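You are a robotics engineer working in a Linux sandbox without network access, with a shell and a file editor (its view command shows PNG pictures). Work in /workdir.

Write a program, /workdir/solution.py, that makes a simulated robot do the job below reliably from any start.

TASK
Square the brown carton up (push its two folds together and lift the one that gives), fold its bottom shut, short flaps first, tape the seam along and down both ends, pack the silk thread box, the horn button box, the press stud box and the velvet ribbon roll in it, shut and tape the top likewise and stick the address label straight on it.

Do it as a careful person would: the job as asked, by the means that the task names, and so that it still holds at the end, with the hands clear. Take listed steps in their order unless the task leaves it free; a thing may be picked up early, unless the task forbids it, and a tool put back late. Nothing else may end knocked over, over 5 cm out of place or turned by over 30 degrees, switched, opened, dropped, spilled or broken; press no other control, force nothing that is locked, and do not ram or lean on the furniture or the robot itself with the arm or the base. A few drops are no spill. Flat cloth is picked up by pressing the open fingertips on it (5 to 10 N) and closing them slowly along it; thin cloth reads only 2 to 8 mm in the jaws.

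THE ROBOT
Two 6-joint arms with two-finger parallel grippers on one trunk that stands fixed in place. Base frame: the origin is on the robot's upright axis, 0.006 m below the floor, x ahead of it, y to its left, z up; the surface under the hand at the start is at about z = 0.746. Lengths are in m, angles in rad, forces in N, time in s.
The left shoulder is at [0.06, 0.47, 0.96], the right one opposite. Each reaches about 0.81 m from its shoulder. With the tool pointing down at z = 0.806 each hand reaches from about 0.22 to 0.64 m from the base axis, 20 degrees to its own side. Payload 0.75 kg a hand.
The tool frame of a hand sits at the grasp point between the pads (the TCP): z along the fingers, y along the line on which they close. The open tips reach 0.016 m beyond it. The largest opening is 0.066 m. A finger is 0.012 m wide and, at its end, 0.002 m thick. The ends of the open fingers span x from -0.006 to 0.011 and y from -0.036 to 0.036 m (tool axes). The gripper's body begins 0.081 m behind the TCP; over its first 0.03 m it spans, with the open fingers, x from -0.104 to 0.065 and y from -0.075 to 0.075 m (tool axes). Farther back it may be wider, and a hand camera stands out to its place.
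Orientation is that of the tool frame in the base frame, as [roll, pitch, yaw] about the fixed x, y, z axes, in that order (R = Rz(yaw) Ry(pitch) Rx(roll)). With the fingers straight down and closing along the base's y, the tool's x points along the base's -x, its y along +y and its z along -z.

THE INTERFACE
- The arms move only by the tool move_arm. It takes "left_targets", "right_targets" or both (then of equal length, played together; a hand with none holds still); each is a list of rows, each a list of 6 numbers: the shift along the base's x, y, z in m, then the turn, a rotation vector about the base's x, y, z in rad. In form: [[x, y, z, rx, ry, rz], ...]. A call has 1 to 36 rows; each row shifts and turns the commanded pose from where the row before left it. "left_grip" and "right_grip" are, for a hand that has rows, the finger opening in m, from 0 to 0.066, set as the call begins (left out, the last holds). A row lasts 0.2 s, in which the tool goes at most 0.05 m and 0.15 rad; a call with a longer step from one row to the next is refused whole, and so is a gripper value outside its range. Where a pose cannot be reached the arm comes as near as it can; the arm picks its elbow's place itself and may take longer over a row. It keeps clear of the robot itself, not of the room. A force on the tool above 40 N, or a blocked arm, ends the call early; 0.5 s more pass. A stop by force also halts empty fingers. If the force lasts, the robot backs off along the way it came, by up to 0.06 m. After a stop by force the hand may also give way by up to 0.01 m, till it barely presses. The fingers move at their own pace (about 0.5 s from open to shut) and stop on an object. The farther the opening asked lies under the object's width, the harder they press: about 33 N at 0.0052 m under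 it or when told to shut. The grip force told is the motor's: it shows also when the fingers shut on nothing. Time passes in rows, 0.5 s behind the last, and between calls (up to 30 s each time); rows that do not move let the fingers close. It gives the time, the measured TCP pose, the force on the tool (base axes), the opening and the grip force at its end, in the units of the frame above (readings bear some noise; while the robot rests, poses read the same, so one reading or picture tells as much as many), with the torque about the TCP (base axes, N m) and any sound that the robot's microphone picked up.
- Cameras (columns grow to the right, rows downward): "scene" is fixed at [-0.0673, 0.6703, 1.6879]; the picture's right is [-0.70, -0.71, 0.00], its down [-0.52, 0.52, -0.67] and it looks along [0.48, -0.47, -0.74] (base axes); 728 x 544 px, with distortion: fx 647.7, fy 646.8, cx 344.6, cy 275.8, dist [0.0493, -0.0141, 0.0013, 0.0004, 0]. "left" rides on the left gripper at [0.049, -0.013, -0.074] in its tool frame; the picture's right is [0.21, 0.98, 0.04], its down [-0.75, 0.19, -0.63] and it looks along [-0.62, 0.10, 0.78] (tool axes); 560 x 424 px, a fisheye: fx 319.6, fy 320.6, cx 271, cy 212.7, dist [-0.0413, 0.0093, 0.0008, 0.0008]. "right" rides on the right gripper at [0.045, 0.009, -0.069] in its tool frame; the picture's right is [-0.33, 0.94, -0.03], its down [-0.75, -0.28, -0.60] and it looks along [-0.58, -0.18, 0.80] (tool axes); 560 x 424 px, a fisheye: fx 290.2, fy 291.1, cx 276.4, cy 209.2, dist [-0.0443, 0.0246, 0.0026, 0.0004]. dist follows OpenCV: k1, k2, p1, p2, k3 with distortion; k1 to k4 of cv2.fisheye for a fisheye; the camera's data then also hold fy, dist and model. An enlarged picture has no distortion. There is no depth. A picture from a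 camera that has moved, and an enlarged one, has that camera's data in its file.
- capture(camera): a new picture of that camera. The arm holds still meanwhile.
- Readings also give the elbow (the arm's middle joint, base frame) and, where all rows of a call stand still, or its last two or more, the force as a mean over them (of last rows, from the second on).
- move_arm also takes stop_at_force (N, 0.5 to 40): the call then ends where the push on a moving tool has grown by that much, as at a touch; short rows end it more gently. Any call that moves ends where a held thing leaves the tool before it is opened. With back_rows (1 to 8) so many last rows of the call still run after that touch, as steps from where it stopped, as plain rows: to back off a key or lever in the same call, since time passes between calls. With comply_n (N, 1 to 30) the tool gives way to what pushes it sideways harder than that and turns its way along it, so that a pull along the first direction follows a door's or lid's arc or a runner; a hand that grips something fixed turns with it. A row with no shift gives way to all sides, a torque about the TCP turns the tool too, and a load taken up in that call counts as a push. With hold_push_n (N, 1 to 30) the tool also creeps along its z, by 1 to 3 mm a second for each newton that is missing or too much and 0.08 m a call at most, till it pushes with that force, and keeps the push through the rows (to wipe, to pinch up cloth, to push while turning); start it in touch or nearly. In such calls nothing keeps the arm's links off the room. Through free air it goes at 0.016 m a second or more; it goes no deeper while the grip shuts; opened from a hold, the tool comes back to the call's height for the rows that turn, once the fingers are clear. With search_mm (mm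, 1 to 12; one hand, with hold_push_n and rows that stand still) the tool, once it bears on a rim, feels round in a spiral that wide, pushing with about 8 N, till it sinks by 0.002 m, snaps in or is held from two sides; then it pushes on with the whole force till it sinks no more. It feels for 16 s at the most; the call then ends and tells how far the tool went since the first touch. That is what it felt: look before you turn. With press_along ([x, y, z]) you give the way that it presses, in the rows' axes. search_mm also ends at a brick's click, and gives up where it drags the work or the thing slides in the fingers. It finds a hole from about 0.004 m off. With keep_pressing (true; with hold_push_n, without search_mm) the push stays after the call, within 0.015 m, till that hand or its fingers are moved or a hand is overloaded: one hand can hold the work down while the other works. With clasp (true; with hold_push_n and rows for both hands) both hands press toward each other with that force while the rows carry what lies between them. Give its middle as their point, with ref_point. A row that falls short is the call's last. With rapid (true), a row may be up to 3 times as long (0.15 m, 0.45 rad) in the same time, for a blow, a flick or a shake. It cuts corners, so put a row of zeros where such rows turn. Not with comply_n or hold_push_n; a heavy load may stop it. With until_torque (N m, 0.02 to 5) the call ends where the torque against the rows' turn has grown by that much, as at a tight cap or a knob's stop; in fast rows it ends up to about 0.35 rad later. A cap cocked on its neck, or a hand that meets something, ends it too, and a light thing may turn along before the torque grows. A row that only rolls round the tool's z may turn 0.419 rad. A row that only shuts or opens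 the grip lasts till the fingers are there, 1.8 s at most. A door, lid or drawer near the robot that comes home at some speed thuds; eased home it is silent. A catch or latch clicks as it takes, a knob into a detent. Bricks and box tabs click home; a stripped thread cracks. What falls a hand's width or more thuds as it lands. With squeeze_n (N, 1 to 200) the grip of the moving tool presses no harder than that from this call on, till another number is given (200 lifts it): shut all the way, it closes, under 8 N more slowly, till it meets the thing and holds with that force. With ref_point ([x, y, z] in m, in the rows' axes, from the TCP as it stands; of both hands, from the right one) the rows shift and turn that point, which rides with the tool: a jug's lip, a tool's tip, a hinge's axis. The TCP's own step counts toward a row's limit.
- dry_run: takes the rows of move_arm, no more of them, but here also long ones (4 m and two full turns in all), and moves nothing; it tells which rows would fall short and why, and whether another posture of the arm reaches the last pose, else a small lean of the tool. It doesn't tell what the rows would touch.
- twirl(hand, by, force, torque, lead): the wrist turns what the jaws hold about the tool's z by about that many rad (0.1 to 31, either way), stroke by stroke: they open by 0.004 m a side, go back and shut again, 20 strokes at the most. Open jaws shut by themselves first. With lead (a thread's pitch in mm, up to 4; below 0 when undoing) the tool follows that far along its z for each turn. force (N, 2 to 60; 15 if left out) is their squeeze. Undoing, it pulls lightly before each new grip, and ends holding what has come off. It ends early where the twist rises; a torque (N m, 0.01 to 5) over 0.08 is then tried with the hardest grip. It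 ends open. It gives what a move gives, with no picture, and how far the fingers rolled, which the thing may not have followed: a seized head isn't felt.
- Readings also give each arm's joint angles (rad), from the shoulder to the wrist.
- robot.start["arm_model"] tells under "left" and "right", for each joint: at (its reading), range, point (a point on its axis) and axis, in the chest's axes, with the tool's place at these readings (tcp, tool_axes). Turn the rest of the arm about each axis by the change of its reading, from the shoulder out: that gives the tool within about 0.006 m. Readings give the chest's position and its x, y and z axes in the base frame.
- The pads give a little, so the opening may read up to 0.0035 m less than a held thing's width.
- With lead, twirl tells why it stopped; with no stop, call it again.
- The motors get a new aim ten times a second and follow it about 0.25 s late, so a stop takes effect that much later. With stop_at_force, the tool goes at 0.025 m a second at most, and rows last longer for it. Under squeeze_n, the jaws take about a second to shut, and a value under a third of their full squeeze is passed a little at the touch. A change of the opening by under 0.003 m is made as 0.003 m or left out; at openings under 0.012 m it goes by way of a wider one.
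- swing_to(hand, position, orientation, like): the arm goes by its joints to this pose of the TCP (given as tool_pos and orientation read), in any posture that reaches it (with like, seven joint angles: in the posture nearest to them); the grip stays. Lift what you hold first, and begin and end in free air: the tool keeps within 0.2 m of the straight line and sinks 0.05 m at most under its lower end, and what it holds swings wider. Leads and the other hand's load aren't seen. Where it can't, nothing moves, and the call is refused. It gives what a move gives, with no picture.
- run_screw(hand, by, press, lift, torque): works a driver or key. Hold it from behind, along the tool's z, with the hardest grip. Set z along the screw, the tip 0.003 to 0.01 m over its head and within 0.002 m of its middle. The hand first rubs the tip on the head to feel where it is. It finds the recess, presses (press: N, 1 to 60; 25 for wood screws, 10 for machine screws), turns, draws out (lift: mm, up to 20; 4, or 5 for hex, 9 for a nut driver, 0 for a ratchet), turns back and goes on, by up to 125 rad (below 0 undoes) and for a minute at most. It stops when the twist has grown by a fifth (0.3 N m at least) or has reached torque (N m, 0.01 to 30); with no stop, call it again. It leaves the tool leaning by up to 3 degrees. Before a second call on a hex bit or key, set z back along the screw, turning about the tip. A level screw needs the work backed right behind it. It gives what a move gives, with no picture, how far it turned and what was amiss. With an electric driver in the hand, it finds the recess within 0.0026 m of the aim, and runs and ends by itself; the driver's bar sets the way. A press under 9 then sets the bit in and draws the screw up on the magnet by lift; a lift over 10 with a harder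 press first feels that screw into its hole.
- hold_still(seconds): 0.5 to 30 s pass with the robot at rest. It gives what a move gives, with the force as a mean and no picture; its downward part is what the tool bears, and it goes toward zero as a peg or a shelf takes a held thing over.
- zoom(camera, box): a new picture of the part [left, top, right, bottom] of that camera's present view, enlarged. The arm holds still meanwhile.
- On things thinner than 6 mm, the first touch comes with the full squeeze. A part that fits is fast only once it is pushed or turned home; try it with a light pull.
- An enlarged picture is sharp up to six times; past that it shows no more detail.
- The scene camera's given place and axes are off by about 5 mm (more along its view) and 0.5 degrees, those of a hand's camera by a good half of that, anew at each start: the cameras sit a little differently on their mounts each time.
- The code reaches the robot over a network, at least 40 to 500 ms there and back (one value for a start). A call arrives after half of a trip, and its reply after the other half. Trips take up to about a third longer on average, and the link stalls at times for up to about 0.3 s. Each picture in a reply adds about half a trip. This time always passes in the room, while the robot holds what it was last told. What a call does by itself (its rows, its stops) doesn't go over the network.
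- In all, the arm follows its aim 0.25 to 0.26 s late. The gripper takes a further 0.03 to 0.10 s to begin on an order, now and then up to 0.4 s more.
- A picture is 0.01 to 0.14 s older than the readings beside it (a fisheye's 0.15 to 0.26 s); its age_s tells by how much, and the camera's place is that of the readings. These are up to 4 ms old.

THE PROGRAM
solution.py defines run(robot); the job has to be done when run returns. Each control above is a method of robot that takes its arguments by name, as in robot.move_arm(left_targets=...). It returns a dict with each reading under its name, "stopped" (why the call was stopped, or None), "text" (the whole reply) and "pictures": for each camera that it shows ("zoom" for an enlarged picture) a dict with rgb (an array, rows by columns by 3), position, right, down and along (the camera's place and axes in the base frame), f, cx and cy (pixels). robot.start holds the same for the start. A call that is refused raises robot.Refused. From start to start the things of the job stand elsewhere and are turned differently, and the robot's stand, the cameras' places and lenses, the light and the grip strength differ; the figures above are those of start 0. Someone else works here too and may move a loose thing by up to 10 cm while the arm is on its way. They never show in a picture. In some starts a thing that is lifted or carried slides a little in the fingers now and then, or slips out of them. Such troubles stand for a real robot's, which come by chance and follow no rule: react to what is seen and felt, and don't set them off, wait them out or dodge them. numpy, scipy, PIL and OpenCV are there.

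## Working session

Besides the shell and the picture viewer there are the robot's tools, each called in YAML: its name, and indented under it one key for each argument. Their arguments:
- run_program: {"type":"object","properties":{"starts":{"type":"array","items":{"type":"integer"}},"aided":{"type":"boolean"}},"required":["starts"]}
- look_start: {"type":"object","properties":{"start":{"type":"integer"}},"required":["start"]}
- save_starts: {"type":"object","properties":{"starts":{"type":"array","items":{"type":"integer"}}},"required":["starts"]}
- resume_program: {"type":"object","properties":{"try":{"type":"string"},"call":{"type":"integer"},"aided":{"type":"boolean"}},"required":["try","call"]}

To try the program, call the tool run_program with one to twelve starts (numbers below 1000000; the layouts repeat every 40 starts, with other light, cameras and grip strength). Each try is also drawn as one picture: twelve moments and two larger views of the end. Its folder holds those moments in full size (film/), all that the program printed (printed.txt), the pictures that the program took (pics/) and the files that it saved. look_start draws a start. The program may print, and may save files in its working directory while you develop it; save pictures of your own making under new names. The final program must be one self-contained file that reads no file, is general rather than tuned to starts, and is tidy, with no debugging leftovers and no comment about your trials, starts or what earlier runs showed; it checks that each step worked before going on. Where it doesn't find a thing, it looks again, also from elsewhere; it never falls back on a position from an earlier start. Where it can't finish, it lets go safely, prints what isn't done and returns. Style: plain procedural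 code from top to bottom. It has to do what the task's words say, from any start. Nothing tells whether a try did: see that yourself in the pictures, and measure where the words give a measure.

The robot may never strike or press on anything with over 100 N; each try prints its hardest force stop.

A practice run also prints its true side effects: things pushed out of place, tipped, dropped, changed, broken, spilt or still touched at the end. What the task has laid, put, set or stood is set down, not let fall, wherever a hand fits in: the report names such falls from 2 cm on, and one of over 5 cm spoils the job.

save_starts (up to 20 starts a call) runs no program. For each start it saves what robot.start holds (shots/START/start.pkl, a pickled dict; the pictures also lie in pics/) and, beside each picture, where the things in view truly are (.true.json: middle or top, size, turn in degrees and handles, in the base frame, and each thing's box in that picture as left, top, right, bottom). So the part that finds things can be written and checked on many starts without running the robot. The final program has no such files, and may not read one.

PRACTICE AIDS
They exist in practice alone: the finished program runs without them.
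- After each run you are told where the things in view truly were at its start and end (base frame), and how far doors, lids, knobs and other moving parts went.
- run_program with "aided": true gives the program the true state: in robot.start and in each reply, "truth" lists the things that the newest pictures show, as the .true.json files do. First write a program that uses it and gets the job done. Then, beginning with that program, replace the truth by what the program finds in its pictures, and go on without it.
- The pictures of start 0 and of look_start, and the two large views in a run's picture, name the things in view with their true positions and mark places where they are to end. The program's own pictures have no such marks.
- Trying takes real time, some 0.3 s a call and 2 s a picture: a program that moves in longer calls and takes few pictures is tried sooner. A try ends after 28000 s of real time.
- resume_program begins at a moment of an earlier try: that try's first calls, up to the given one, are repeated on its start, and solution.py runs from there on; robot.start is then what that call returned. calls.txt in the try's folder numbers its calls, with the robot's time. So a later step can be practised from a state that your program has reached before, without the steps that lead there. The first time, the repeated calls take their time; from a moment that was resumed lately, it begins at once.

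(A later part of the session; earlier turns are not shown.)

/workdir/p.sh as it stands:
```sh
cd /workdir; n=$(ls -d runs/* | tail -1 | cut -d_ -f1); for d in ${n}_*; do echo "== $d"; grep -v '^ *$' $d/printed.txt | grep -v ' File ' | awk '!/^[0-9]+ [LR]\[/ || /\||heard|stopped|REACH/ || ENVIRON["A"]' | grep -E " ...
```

View /workdir/pics/m.png

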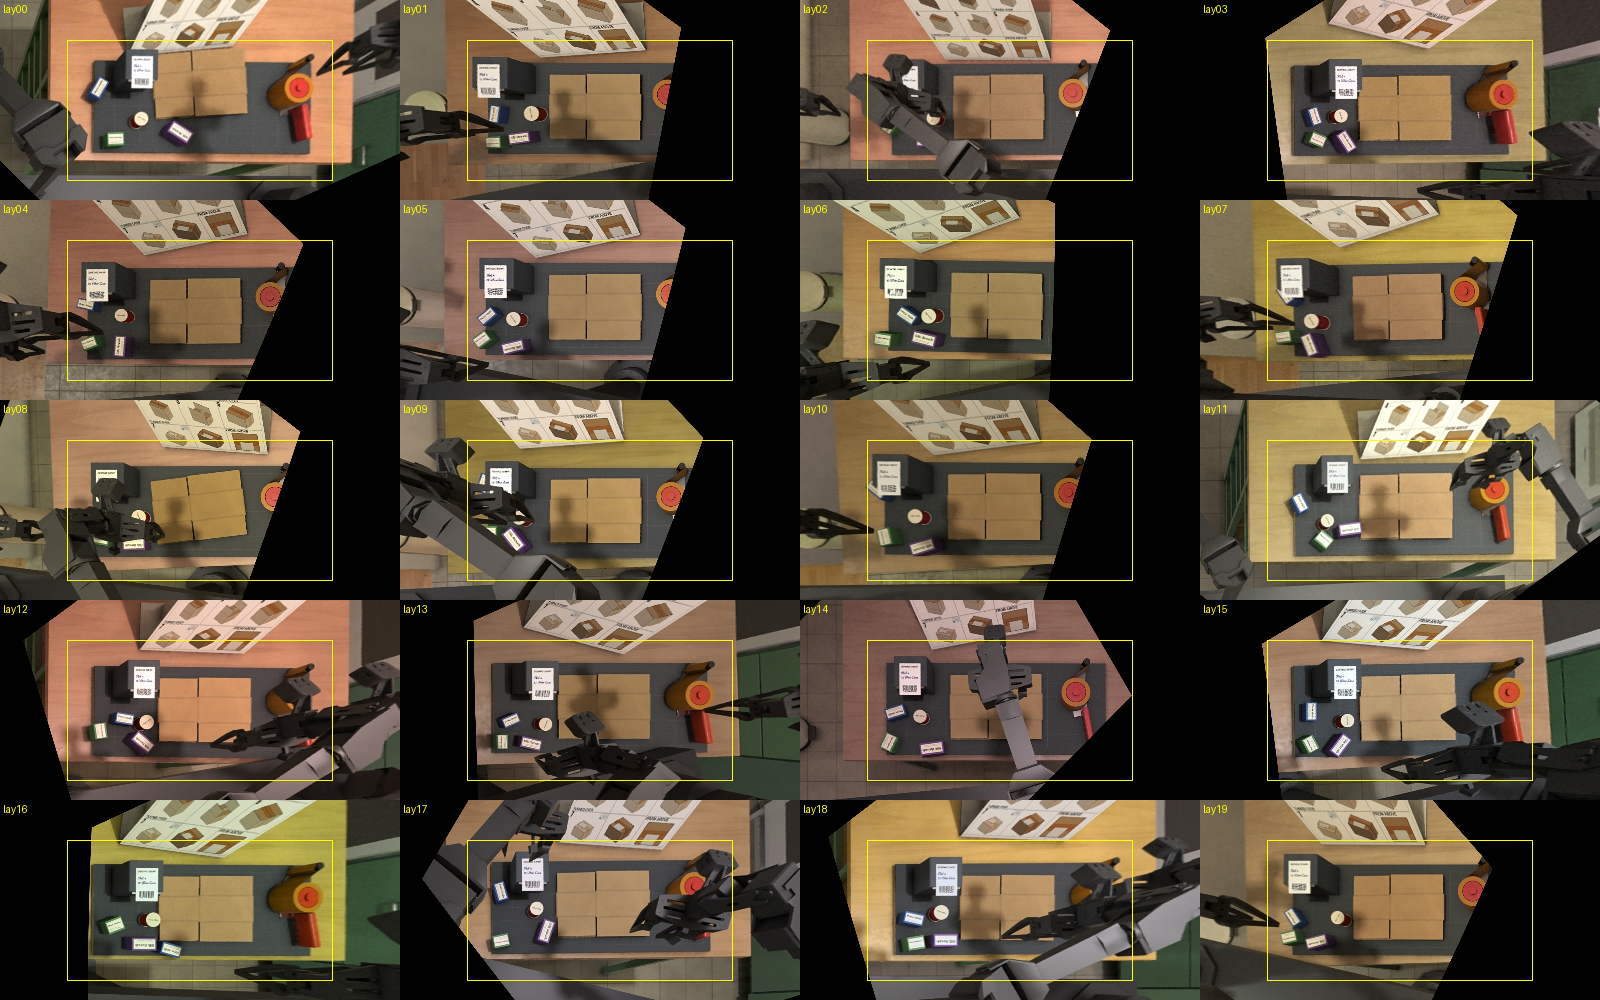

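```bash
cd /workdir && ls -la . src dev && wc -l src/* dev/* && cat s.sh d.sh w.sh q.sh b.sh
```

```text
.:
total 160
drwxr-xr-x   8 agent agent  4096 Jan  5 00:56 .
drwxr-xr-x  22 root  root   4096 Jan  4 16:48 ..
-rw-r--r--   1 agent agent   148 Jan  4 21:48 b.sh
-rw-r--r--   1 agent agent   226 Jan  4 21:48 d.sh
drwxr-xr-x   2 agent agent  4096 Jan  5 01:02 dev
-rw-r--r--   1 agent agent   240 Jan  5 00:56 m.sh
-rw-r--r--   1 agent agent   341 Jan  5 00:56 mm.sh
-rw-r--r--   1 agent agent   662 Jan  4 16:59 mont.py
-rw-r--r--   1 agent agent   378 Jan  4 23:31 p.sh
drwxr-xr-x   2 agent agent  4096 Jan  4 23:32 pics
-rw-r--r--   1 agent agent   105 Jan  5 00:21 q.sh
-rw-r--r--   1 agent agent   682 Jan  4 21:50 r.py
drwxr-xr-x 102 agent agent  4096 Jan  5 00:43 runs
-rw-r--r--   1 agent agent   406 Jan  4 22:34 s.sh
drwxr-xr-x  22 agent agent  4096 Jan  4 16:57 shots
-rw-r--r--   1 agent agent   406 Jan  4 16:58 show_truth.py
-rw-r--r--   1 agent agent 65556 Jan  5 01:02 solution.py
drwxr-xr-x   2 agent agent  4096 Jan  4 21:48 src
-rw-r--r--   1 agent agent   400 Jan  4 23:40 st.py
drwxr-xr-x   3 agent agent  4096 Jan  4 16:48 start0
-rw-r--r--   1 agent agent  1435 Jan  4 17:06 tools.py
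-rw-r--r--   1 agent agent   172 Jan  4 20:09 v.sh
-rw-r--r--   1 agent agent   187 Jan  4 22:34 w.sh
-rw-r--r--   1 agent agent   176 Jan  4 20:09 z.sh

dev:
total 72
drwxr-xr-x 2 agent agent 4096 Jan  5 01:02 .
drwxr-xr-x 8 agent agent 4096 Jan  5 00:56 ..
-rw-r--r-- 1 agent agent 6744 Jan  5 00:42 aid.py
-rw-r--r-- 1 agent agent 7943 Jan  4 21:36 arm_v1.py
-rw-r--r-- 1 agent agent  838 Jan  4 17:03 cam.py
-rw-r--r-- 1 agent agent 2622 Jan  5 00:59 dry.py
-rw-r--r-- 1 agent agent 5468 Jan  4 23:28 h.py
-rw-r--r-- 1 agent agent 1769 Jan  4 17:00 kin.py
-rw-r--r-- 1 agent agent  330 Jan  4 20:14 lay.py
-rw-r--r-- 1 agent agent  113 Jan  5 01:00 t.py
-rw-r--r-- 1 agent agent  862 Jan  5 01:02 t_lay.py
-rw-r--r-- 1 agent agent 1900 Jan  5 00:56 t_map.py
-rw-r--r-- 1 agent agent 8718 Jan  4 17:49 x0.py

src:
total 68
drwxr-xr-x 2 agent agent  4096 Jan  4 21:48 .
drwxr-xr-x 8 agent agent  4096 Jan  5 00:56 ..
-rw-r--r-- 1 agent agent  9838 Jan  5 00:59 1_arm.py
-rw-r--r-- 1 agent agent  9072 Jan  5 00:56 2_room.py
-rw-r--r-- 1 agent agent  2149 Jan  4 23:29 3_things.py
-rw-r--r-- 1 agent agent 30564 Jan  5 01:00 5_job.py
  263 src/1_arm.py
  212 src/2_room.py
   60 src/3_things.py
  733 src/5_job.py
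  118 dev/aid.py
  218 dev/arm_v1.py
   20 dev/cam.py
   39 dev/dry.py
   94 dev/h.py
   56 dev/kin.py
    8 dev/lay.py
    3 dev/t.py
   12 dev/t_lay.py
   26 dev/t_map.py
  165 dev/x0.py
 2027 total
# sh s.sh RUN FIRST LAST  (resume at a stage)   |  ST=n sh s.sh - survey LAST
cd /workdir; echo "def main(robot):
    for n in ('long flaps','short flaps'): S.get('room',{}).pop(n,0)
    staged('$2','${3:-end}')" > dev/t.py
if [ "$1" = - ]; then sh b.sh; else r=$(basename $(ls -d runs/$1* | head -1)); n=$(grep "STAGE $2 at" runs/$r/printed.txt | awk '{print $4}'); echo "resume $r $n"; sh b.sh $r $n; fi
cd /workdir; for s in $*; do echo "$s: $(V=1 python3 dev/dry.py $s | grep -E 'TIGHT|Trouble|Error|STAGE|END|MISSING' | awk '/STAGE/{st=$2;next}{printf "[%s] %s; ",st,$0}' | sed -E 's/ +/ /g; s/TIGHT //g; s/ \(0s\)//g')"; done
cd /workdir; W=1 V=1 python3 dev/dry.py $1 | grep -E 'WHY|TIGHT|Trouble|Error|STAGE|File' | grep -vE ' in (run|main|staged|job|choose)' | sed -E 's/ +/ /g' | tail -${2:-12} | cut -c1-260
cd /workdir; sh p.sh "$@" | sed -E 's/ e\[[^]]*\]//g; s/W(89|90).[0-9] //; s/ t90//' | cut -c1-${C:-150}
cd /workdir; (echo "RESUME='$1 $2'.split(); DRY=False"; cat src/*.py dev/cam.py dev/h.py dev/aid.py dev/t.py) > solution.py; python3 dev/dry.py $ST
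```

```bash
cd /workdir && cat src/1_arm.py src/2_room.py
```

```text
import math
from itertools import product

import cv2
import numpy as np
from scipy import ndimage
from scipy.optimize import least_squares
from scipy.spatial.transform import Rotation

X, Y, Z = np.eye(3)
DEG = np.pi / 180
SIDES = ("left", "right")
SHOULDER = {"left": np.array([0.06, 0.47, 0.96]), "right": np.array([0.06, -0.47, 0.96])}
MIRROR = {"left": np.array([-1, 1, 1, -1, 1, -1]), "right": np.ones(6)}
UPPER, BEND, FORE, HAND = 0.30585, 0.19595, 0.3, 0.1997
LOW = np.array([-3.0, -1.75, 0.36, -3.0, -1.78, -3.0])
HIGH = np.array([3.0, 1.21, 3.05, 3.0, 2.16, 3.0])
STIFFNESS = np.array([150, 265, 227, 60, 100, 10])
TIP = np.array([0.002, 0, 0.016])

S = {}


class Trouble(Exception):
    """A step can't be done, or didn't work."""


# ---------------------------------------------------------------- geometry

def unit(v):
    v = np.asarray(v, float)
    return v / np.linalg.norm(v)


def rot(v):
    x, y, z = v
    a = math.sqrt(x * x + y * y + z * z) + 1e-12
    k = np.array([[0, -z, y], [z, 0, -x], [-y, x, 0]]) / a
    return np.eye(3) + math.sin(a) * k + (1 - math.cos(a)) * k @ k


def rotvec(m):
    return Rotation.from_matrix(m).as_rotvec()


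def frame(z, x):
    """Tool axes with the fingers along z and the camera's side toward x."""
    z = unit(z)
    x = unit(x - np.dot(x, z) * z)
    return np.column_stack([x, np.cross(z, x), z])


def spin(axis, degrees):
    return rot(axis * degrees * DEG)


def tool(tilt, heading, roll):
    """Tool axes that are tilted from straight down toward a heading; at roll 0 the camera is underneath."""
    return spin(Z, heading) @ spin(Y, 180 - tilt) @ spin(Z, roll)


def heading_of(v):
    return math.atan2(v[1], v[0]) / DEG


# ---------------------------------------------------------------- arms
# A pose is (place of the fingertips' middle, tool axes).

def forward(side, q):
    """Elbow, wrist, fingertips and tool axes at these joint angles."""
    base = rot(Z * q[0])
    elbow = SHOULDER[side] + base @ rot(Y * (q[1] + BEND)) @ Z * UPPER
    arm = base @ rot(Y * (q[1] + q[2]))
    wrist = elbow + arm @ Z * FORE
    m = arm @ rot(Z * q[3]) @ rot(Y * q[4]) @ rot(Z * q[5])
    return elbow, wrist, wrist + m @ (Z * HAND + TIP), m


def arm_angles(wrist):
    """The first three joint angles for the wrist at a place, counted from the shoulder."""
    d = np.linalg.norm(wrist)
    e = math.acos((d * d - UPPER ** 2 - FORE ** 2) / (2 * UPPER * FORE))
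    lift = math.acos(wrist[2] / d) - math.atan2(FORE * math.sin(e), UPPER + FORE * math.cos(e))
    return math.atan2(wrist[1], wrist[0]), lift - BEND, e + BEND


def posture(side, p, m, bend=0):
    """The joint angles that reach a pose, with the wrist bent down (1), up (-1) or either way; or None."""
    wrist = p - m @ (Z * HAND + TIP) - SHOULDER[side]
    if not 0.05 < np.linalg.norm(wrist) < UPPER + FORE:
        return None
    q0, q1, q2 = arm_angles(wrist)
    n = (rot(Z * q0) @ rot(Y * (q1 + q2))).T @ m
    for s in [bend] if bend else (1, -1):
        q = np.array([q0, q1, q2, math.atan2(s * n[1, 2], s * n[0, 2]),
                      s * math.atan2(math.hypot(n[0, 2], n[1, 2]), n[2, 2]), math.atan2(s * n[2, 1], -s * n[2, 0])])
        if np.all(q >= LOW) and np.all(q <= HIGH):
            return q
    return None


def next_posture(side, p, m, last):
    """The joint angles for a pose that the arm comes to from others without a jump, or None."""
    for bend in (np.sign(last[4]), -np.sign(last[4])):
        q = posture(side, p, m, bend)
        if q is not None and (np.abs(q - last).max() < 1.6 or abs(q[4]) + abs(last[4]) < 0.3 and np.abs(q - last).max() < 3):
            return q
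    return None


def joints(side):
    return np.delete(np.array(S["reply"][side + "_joint angles"], float), 2) * MIRROR[side]


def pose(side):
    """Where the hand is read to be."""
    m = Rotation.from_euler("xyz", S["reply"][side + "_orientation"]).as_matrix()
    return np.array(S["reply"][side + "_tool_pos"]) + m @ TIP, m


def aim(side):
    """Where the hand was last sent."""
    return S[side]["aim"]


def width(side):
    return S["reply"][side + "_grip_width"]


def reset_aim(side, at=None):
    """Take up the arm from a pose that was commanded as it is, or from where it stopped."""
    q, drag = joints(side), np.array([0, 1, 0.6, 0, 0, 0]) * bool(at)
    S[side] = dict(sent=at or forward(side, q + lead(side, q, drag))[2:], aim=at or pose(side), q=q, drag=drag,
                   trim=np.zeros(6), known=bool(at))


def lead(side, q, drag):
    """By how much the joints must be led to make up for their sag and friction."""
    r = np.linalg.norm((forward(side, q)[1] - SHOULDER[side])[:2]) - 0.45
    sag = np.array([0, 24 + 62 * r, 6.3, 0, 0, 0])
    friction = np.array([3.4, 20 + 35 * r, 9 + 10 * r, 4, 5, 4])
    return (friction * drag - sag) / 1000


def pushing(side, p, m, force):
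    """The pose to aim at so that the fingertips, held up at p, push with a force."""
    q = posture(side, p, m)
    if q is None:
        return p, m
    torque = np.array([(forward(side, q + d)[2] - p) @ force for d in np.eye(6) * 1e-5]) / 1e-5
    return forward(side, np.clip(q + torque / STIFFNESS, LOW + 0.001, HIGH - 0.001))[2:]


def step_between(a, b):
    return np.r_[(b[0] - b[1] @ TIP) - (a[0] - a[1] @ TIP), rotvec(b[1] @ a[1].T)]


def advance(side, arm, q):
    """Move an arm's aim on to these joint angles, and give the row that leads there."""
    drag = np.clip(arm["drag"] + (q - arm["q"]) / 0.002, -1, 1)
    trim = arm["trim"] * np.exp(-np.abs(q - arm["q"]).max() / 0.5)
    sent = forward(side, np.clip(q + lead(side, q, drag) + trim, LOW - 0.04, HIGH + 0.005))[2:]
    row = step_between(arm["sent"], sent)
    arm.update(sent=sent, aim=forward(side, q)[2:], q=q, drag=drag, trim=trim)
    return row


def drive(routes, **options):
    """Take arms through lists of joint angles. Tells whether the move ran to its end."""
    arms = {s: dict(S[s]) for s in routes}
    rows = {s: [] for s in routes}
    for qs in zip(*routes.values()):
        steps = {s: advance(s, arms[s], q) for s, q in zip(routes, qs)}
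        parts = 1 + int(max(max(np.linalg.norm(v[:3]) / 0.049, np.linalg.norm(v[3:]) / 0.149) for v in steps.values()))
        for s in routes:
            rows[s] += [(steps[s] / parts).tolist()] * parts
    for i in range(0, max(map(len, rows.values())), 36):
        S["reply"] = S["robot"].move_arm(**{s + "_targets": rows[s][i:i + 36] for s in routes}, **options)
        if S["reply"]["stopped"] or "out of reach" in S["reply"]["text"]:
            for s in SIDES if S["reply"]["stopped"] else routes:
                reset_aim(s)
            return False
    for s, arm in arms.items():
        if arm["q"][4] * joints(s)[4] < -0.01:
            arm["q"] = joints(s)
    S.update(arms)
    return True


def move(left=None, right=None, step=0.025, turn=0.12, **options):
    """Take one hand or both straight through lists of poses. Tells whether the move ran to its end."""
    ways = {s: [aim(s), *way] for s, way in zip(SIDES, (left, right)) if way is not None}
    routes = {s: [S[s]["q"]] for s in ways}
    for legs in zip(*(zip(way, way[1:]) for way in ways.values())):
        legs = [(p0, m0, p - p0, rotvec(m @ m0.T)) for (p0, m0), (p, m) in legs]
        n = 1 + int(max(max(np.linalg.norm(dp) / step, np.linalg.norm(dm) / turn) for _, _, dp, dm in legs))
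        for (s, (p, m, dp, dm)), k in product(zip(ways, legs), np.arange(1, n + 1) / n):
            q = next_posture(s, p + k * dp, rot(k * dm) @ m, routes[s][-1])
            if q is None:
                raise Trouble(f"the {s} hand can't reach {np.round(p + k * dp, 3)}")
            routes[s].append(q)
    return drive({s: route[1:] for s, route in routes.items()}, **options)


def go(side, p, m=None, **options):
    return move(**{side: [(p, aim(side)[1] if m is None else m)]}, **options)


def shift(side, by, **options):
    return go(side, aim(side)[0] + by, **options)


def grip(side, opening, **options):
    move(**{side: [aim(side)] * 3, side + "_grip": opening}, **options)
    return width(side)


def settle(*sides, within=0.0025):
    """In free air, take out what is left between the aim and the reading."""
    for _ in range(2):
        off = [s for s in sides if np.linalg.norm(aim(s)[0] - pose(s)[0]) > within]
        if not off:
            return
        for s in off:
            arm = S[s]
            arm["trim"] = np.clip(arm["trim"] + arm["q"] - joints(s), -0.08, 0.08)
            arm["q"] = joints(s)
        move(**{s: [aim(s)] for s in off})


def take_up(side):
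    """Make the commanded pose of a free hand known again."""
    p, m = pose(side)
    S["reply"] = S["robot"].swing_to(hand=side, position=(p - m @ TIP).tolist(),
                                     orientation=Rotation.from_matrix(m).as_euler("xyz").tolist(),
                                     like=list(S["reply"][side + "_joint angles"]))
    reset_aim(side, None if S["reply"]["stopped"] else (p, m))


def pin(side, force):
    """Press down, and keep pressing till the hand is moved."""
    move(**{side: [aim(side)] * 18}, hold_push_n=force, press_along=[0, 0, -1], keep_pressing=True)


def unpin(side):
    shift(side, Z * 0.03, step=0.008)
    shift(side, Z * 0.02 - aim(side)[1][:, 2] * 0.035, step=0.015)
    take_up(side)


def wait(seconds):
    while seconds > 0:
        S["reply"] = S["robot"].hold_still(seconds=float(np.clip(seconds, 0.5, 30)))
        seconds -= 30


def bear_down(side, by, most=0.03):
    """Lower the aim till it lies this far under the hand. Tells whether something holds the hand up."""
    lowest = aim(side)[0][2] - most
    while (missing := by - (pose(side)[0] - aim(side)[0])[2]) > 0.002:
        if aim(side)[0][2] < lowest or not shift(side, -Z * missing, step=0.005):
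            return False
    return True


# ---------------------------------------------------------------- room to move
# A block is (middle, axes, half sizes). S["room"] names lists of blocks; S["held"] has those in each hand.

def block(o, m, low, high):
    """A block from two corners, in mm along the axes m from o."""
    low, high = np.array(low) / 1000, np.array(high) / 1000
    return o + m @ (low + high) / 2, m, (high - low) / 2


def moved(blocks, p, m):
    return [(p + m @ c, m @ k, half) for c, k, half in blocks]


STAND = [block(np.zeros(3), np.eye(3), *corners) for corners in (
    ((-300, -650, 600), (200, 650, 820)), ((-150, -40, 800), (0, 40, 1600)))]
BODY = [block(-TIP, np.eye(3), *corners) for corners in (
    ((-26, -76, -98), (30, 76, -73)), ((-34, -25, -185), (25, 25, -98)), ((-110, -25, -137), (-34, 25, -93)),
    ((30, -28, -92), (68, 28, -62)), ((-45, -45, -245), (45, 45, -180)))]
FINGER = np.array([(x, y, z) for z, xs, ys in (
    (16, (-4, 8), (0, 2)), (0, (-8, 12), (1, 9)), (-15, (-13, 17), (2, 16)), (-30, (-19, 24), (4, 23)),
    (-45, (-24, 35), (6, 27)), (-60, (-16, 26), (6, 27))) for x in xs for y in ys]) / 1000 - TIP
FINGER = np.vstack([FINGER, (FINGER[4:] + FINGER[:-4]) / 2])


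def fingers(opening):
    finger = FINGER + Y * opening / 2
    return np.vstack([finger, finger * [1, -1, 1]])


def forearm(side, q):
    elbow, wrist = forward(side, q)[:2]
    return block(elbow, rot(Z * q[0]) @ rot(Y * (q[1] + q[2])), (-35, -40, -30), (35, 40, 300))


def arm_blocks(side, q, opening):
    wide = opening * 500
    jaws = [block(-TIP, np.eye(3), (low, -thick - wide, back), (high, thick + wide, front))
            for low, high, thick, back, front in ((-24, 35, 27, -73, -28), (-16, 20, 19, -28, -5), (-7, 11, 8, -5, 16))]
    return moved(BODY + jaws + S["held"][side], *forward(side, q)[2:]) + [forearm(side, q)]


def distance(points, blocks):
    """The least distance of points from blocks; below zero inside one."""
    if not blocks or not len(points):
        return 1.0
    c, m, half = (np.array(v) for v in zip(*blocks))
    d = np.abs((points - c[:, None]) @ m) - half[:, None]
    deep = d.max(-1).min()
    return deep if deep < 0 else math.sqrt((np.maximum(d, 0) ** 2).sum(-1).min())


def apart(some, others):
    """The least gap between two lists of blocks, by their separating axes; below zero if they overlap."""
    if not some or not others:
        return 1.0
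    c, m, a = (np.array(v)[:, None] for v in zip(*some))
    d, k, b = (np.array(v)[None] for v in zip(*others))
    r, t = m.swapaxes(2, 3) @ k, m.swapaxes(2, 3) @ (d - c)[..., None]
    a, b, s = a[..., None], b[:, :, None], np.abs(r) + 1e-6
    u, v = [1, 2, 0], [2, 0, 1]
    faces = np.maximum(np.abs(t) - a - (s * b).sum(3, keepdims=True),
                       np.abs((t * r).sum(2, keepdims=True)) - b - (s * a).sum(2, keepdims=True))
    edges = (np.abs(t[:, :, v] * r[:, :, u] - t[:, :, u] * r[:, :, v]) - a[:, :, u] * s[:, :, v] - a[:, :, v] * s[:, :, u]
             - b[..., u] * s[..., v] - b[..., v] * s[..., u]) / np.sqrt(np.maximum(1 - r * r, 1e-16))
    return np.maximum(faces, edges).max((2, 3)).min()


def other(side):
    return SIDES[side == "left"]


def blocks_but(*names):
    return [b for name, blocks in S["room"].items() if name not in names for b in blocks]


def clearance(side, q, opening, touch=(), skip=(), near=(), beside=()):
    """The room round an arm. Its fingers and load may meet what touch names and the blocks near;
    beside are the other arm's blocks."""
    p, m = forward(side, q)[2:]
    tips, body, load = p + fingers(opening) @ m.T, [*moved(BODY, p, m), forearm(side, q)], moved(S["held"][side], p, m)
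    untouched, robot = blocks_but(*touch, *skip), [(c, k, half + 0.01) for c, k, half in (*STAND, *beside)]
    return min(distance(tips, untouched + robot), apart(load, untouched + robot), apart(body, [*blocks_but(*skip), *near, *robot]))


def slack(q):
    """How far the joints are from their ends and the wrist from straight, as a length to compare with a clearance."""
    return min((q - LOW).min(), (HIGH - q).min(), abs(q[4]) - 0.1) * 0.1


def postures(side, poses):
    """The least slack and the joint angles along poses. The wrist bends the way that takes less turning, if it can."""
    found = [(-1.0, [])]
    for bend in (1, -1):
        qs = []
        for at in poses:
            q = next_posture(side, *at, qs[-1]) if qs else posture(side, *at, bend)
            if q is None:
                break
            qs.append(q)
        else:
            found.append((min(map(slack, qs)), qs))
    return max(found, key=lambda f: min(f[0], 0.02) - 0.0001 * sum(abs(q[3]) for q in f[1][:1]))


def margin(side, poses, opening=0.0, near=None, **options):
    """The least room that an arm has along poses; below zero if it can't go there."""
    least, qs = postures(side, poses)
    for q, blocks in zip(qs, near or [()] * len(qs)):
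        least = min(least, clearance(side, q, opening, near=blocks, **options))
        if least < -0.005:
            break
    return least


def gap(poses, blocks, opening=0.0):
    """How near a hand comes to blocks along poses."""
    return min(min(distance(p + fingers(opening) @ m.T, blocks), apart(moved(BODY, p, m), blocks)) for p, m in poses)


def resting(side):
    """The blocks of an arm where it is."""
    return arm_blocks(side, S[side]["q"], width(side))


def choose(what, options, score, enough=0.015, least=0.002):
    """The first option that leaves enough room, or else the one that leaves most."""
    best, most = None, least
    for option in options:
        room = score(option)
        if room > most:
            best, most = option, room
        if room >= enough:
            break
    if best is None:
        raise Trouble(f"there is no room to {what}")
    return best


def choose_pair(what, options, way, score, opening=0.0, enough=0.015):
    """An option for each hand, such that both have room and their ways keep apart."""
    good = {}
    for side in SIDES:
        good[side] = []
        for option in options[side]:
            room = min(score(side, option), enough)
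            if room > 0:
                good[side].append((room, option, postures(side, way(side, option))[1]))
            if sum(found[0] >= enough for found in good[side]) >= 25:
                break

    def together(pair):
        left, right = pair
        apart = min(clearance("left", a, 0.0, skip=S["room"], beside=arm_blocks("right", b, opening))
                    for a, b in zip(left[2], right[2]))
        return min(left[0], right[0], apart)

    ranked = [list(enumerate(sorted(good[side], key=lambda found: -found[0])[:25])) for side in SIDES]
    pairs = sorted(product(*ranked), key=lambda pair: pair[0][0] + pair[1][0])
    left, right = choose(what, ((a[1], b[1]) for a, b in pairs), together, enough)
    return {"left": left[1], "right": right[1]}


def hold(side, blocks=(), at=None):
    """Note what a hand carries, from its blocks in the room while the hand is at a pose."""
    p, m = at or pose(side)
    S["held"][side] = moved(blocks, -m.T @ p, m.T)


def travel(side, way, opening=None):
    """Go through free air to the first of some poses, by a detour if the direct line is too tight."""
    if not S[side]["known"]:
        take_up(side)
    ahead = postures(side, way)[1] or postures(side, way[:1])[1]
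    if not ahead:
        raise Trouble(f"the {side} hand can't reach {np.round(way[0][0], 3)}")
    start, end = S[side]["q"], ahead[0]
    beside = resting(other(side))
    wide = max(width(side), opening or 0)
    ends = [(q, clearance(side, q, wide, beside=beside) - 0.004) for q in (start, end)]

    def route(vias):
        stops = [start, *vias, end]
        return [q for a, b in zip(stops, stops[1:]) for q in np.linspace(a, b, int(np.abs(b - a).max() / 0.08) + 2)[1:]]

    def spare(qs):
        least = 1.0
        for q in qs[::3] + qs[1::3] + qs[2::3]:
            wanted = min(0.035, *(room + 0.04 * np.abs(q - e).max() for e, room in ends))
            least = min(least, clearance(side, q, wide, beside=beside) - wanted)
            if least < -0.015:
                break
        return least

    def raised(q, by):
        wrist = forward(side, q)[1] - SHOULDER[side] + Z * by
        return np.r_[arm_angles(wrist * min(1, 0.56 / np.linalg.norm(wrist))), q[3:]]

    def detours():
        yield []
        for by in (0.05, 0.1, 0.17, 0.25, 0.35):
            yield [raised((start + end) / 2, by)]
            yield [raised(start, by), raised(end, by)]
        random = np.random.default_rng(0)
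        for spread in np.linspace(0.2, 0.9, 150):
            yield [np.clip(raised(q, 0.12) + random.normal(0, spread, 6) * [0.5, 0.5, 0.5, 1, 0.6, 1], LOW + 0.1, HIGH - 0.1)
                   for q in (start, end)]

    qs = choose(f"move the {side} hand", map(route, detours()), spare, enough=0, least=-0.015)
    if not drive({side: qs}, **({} if opening is None else {side + "_grip": opening})):
        raise Trouble(f"the {side} hand was stopped on its way: {S['reply']['stopped']}")
```

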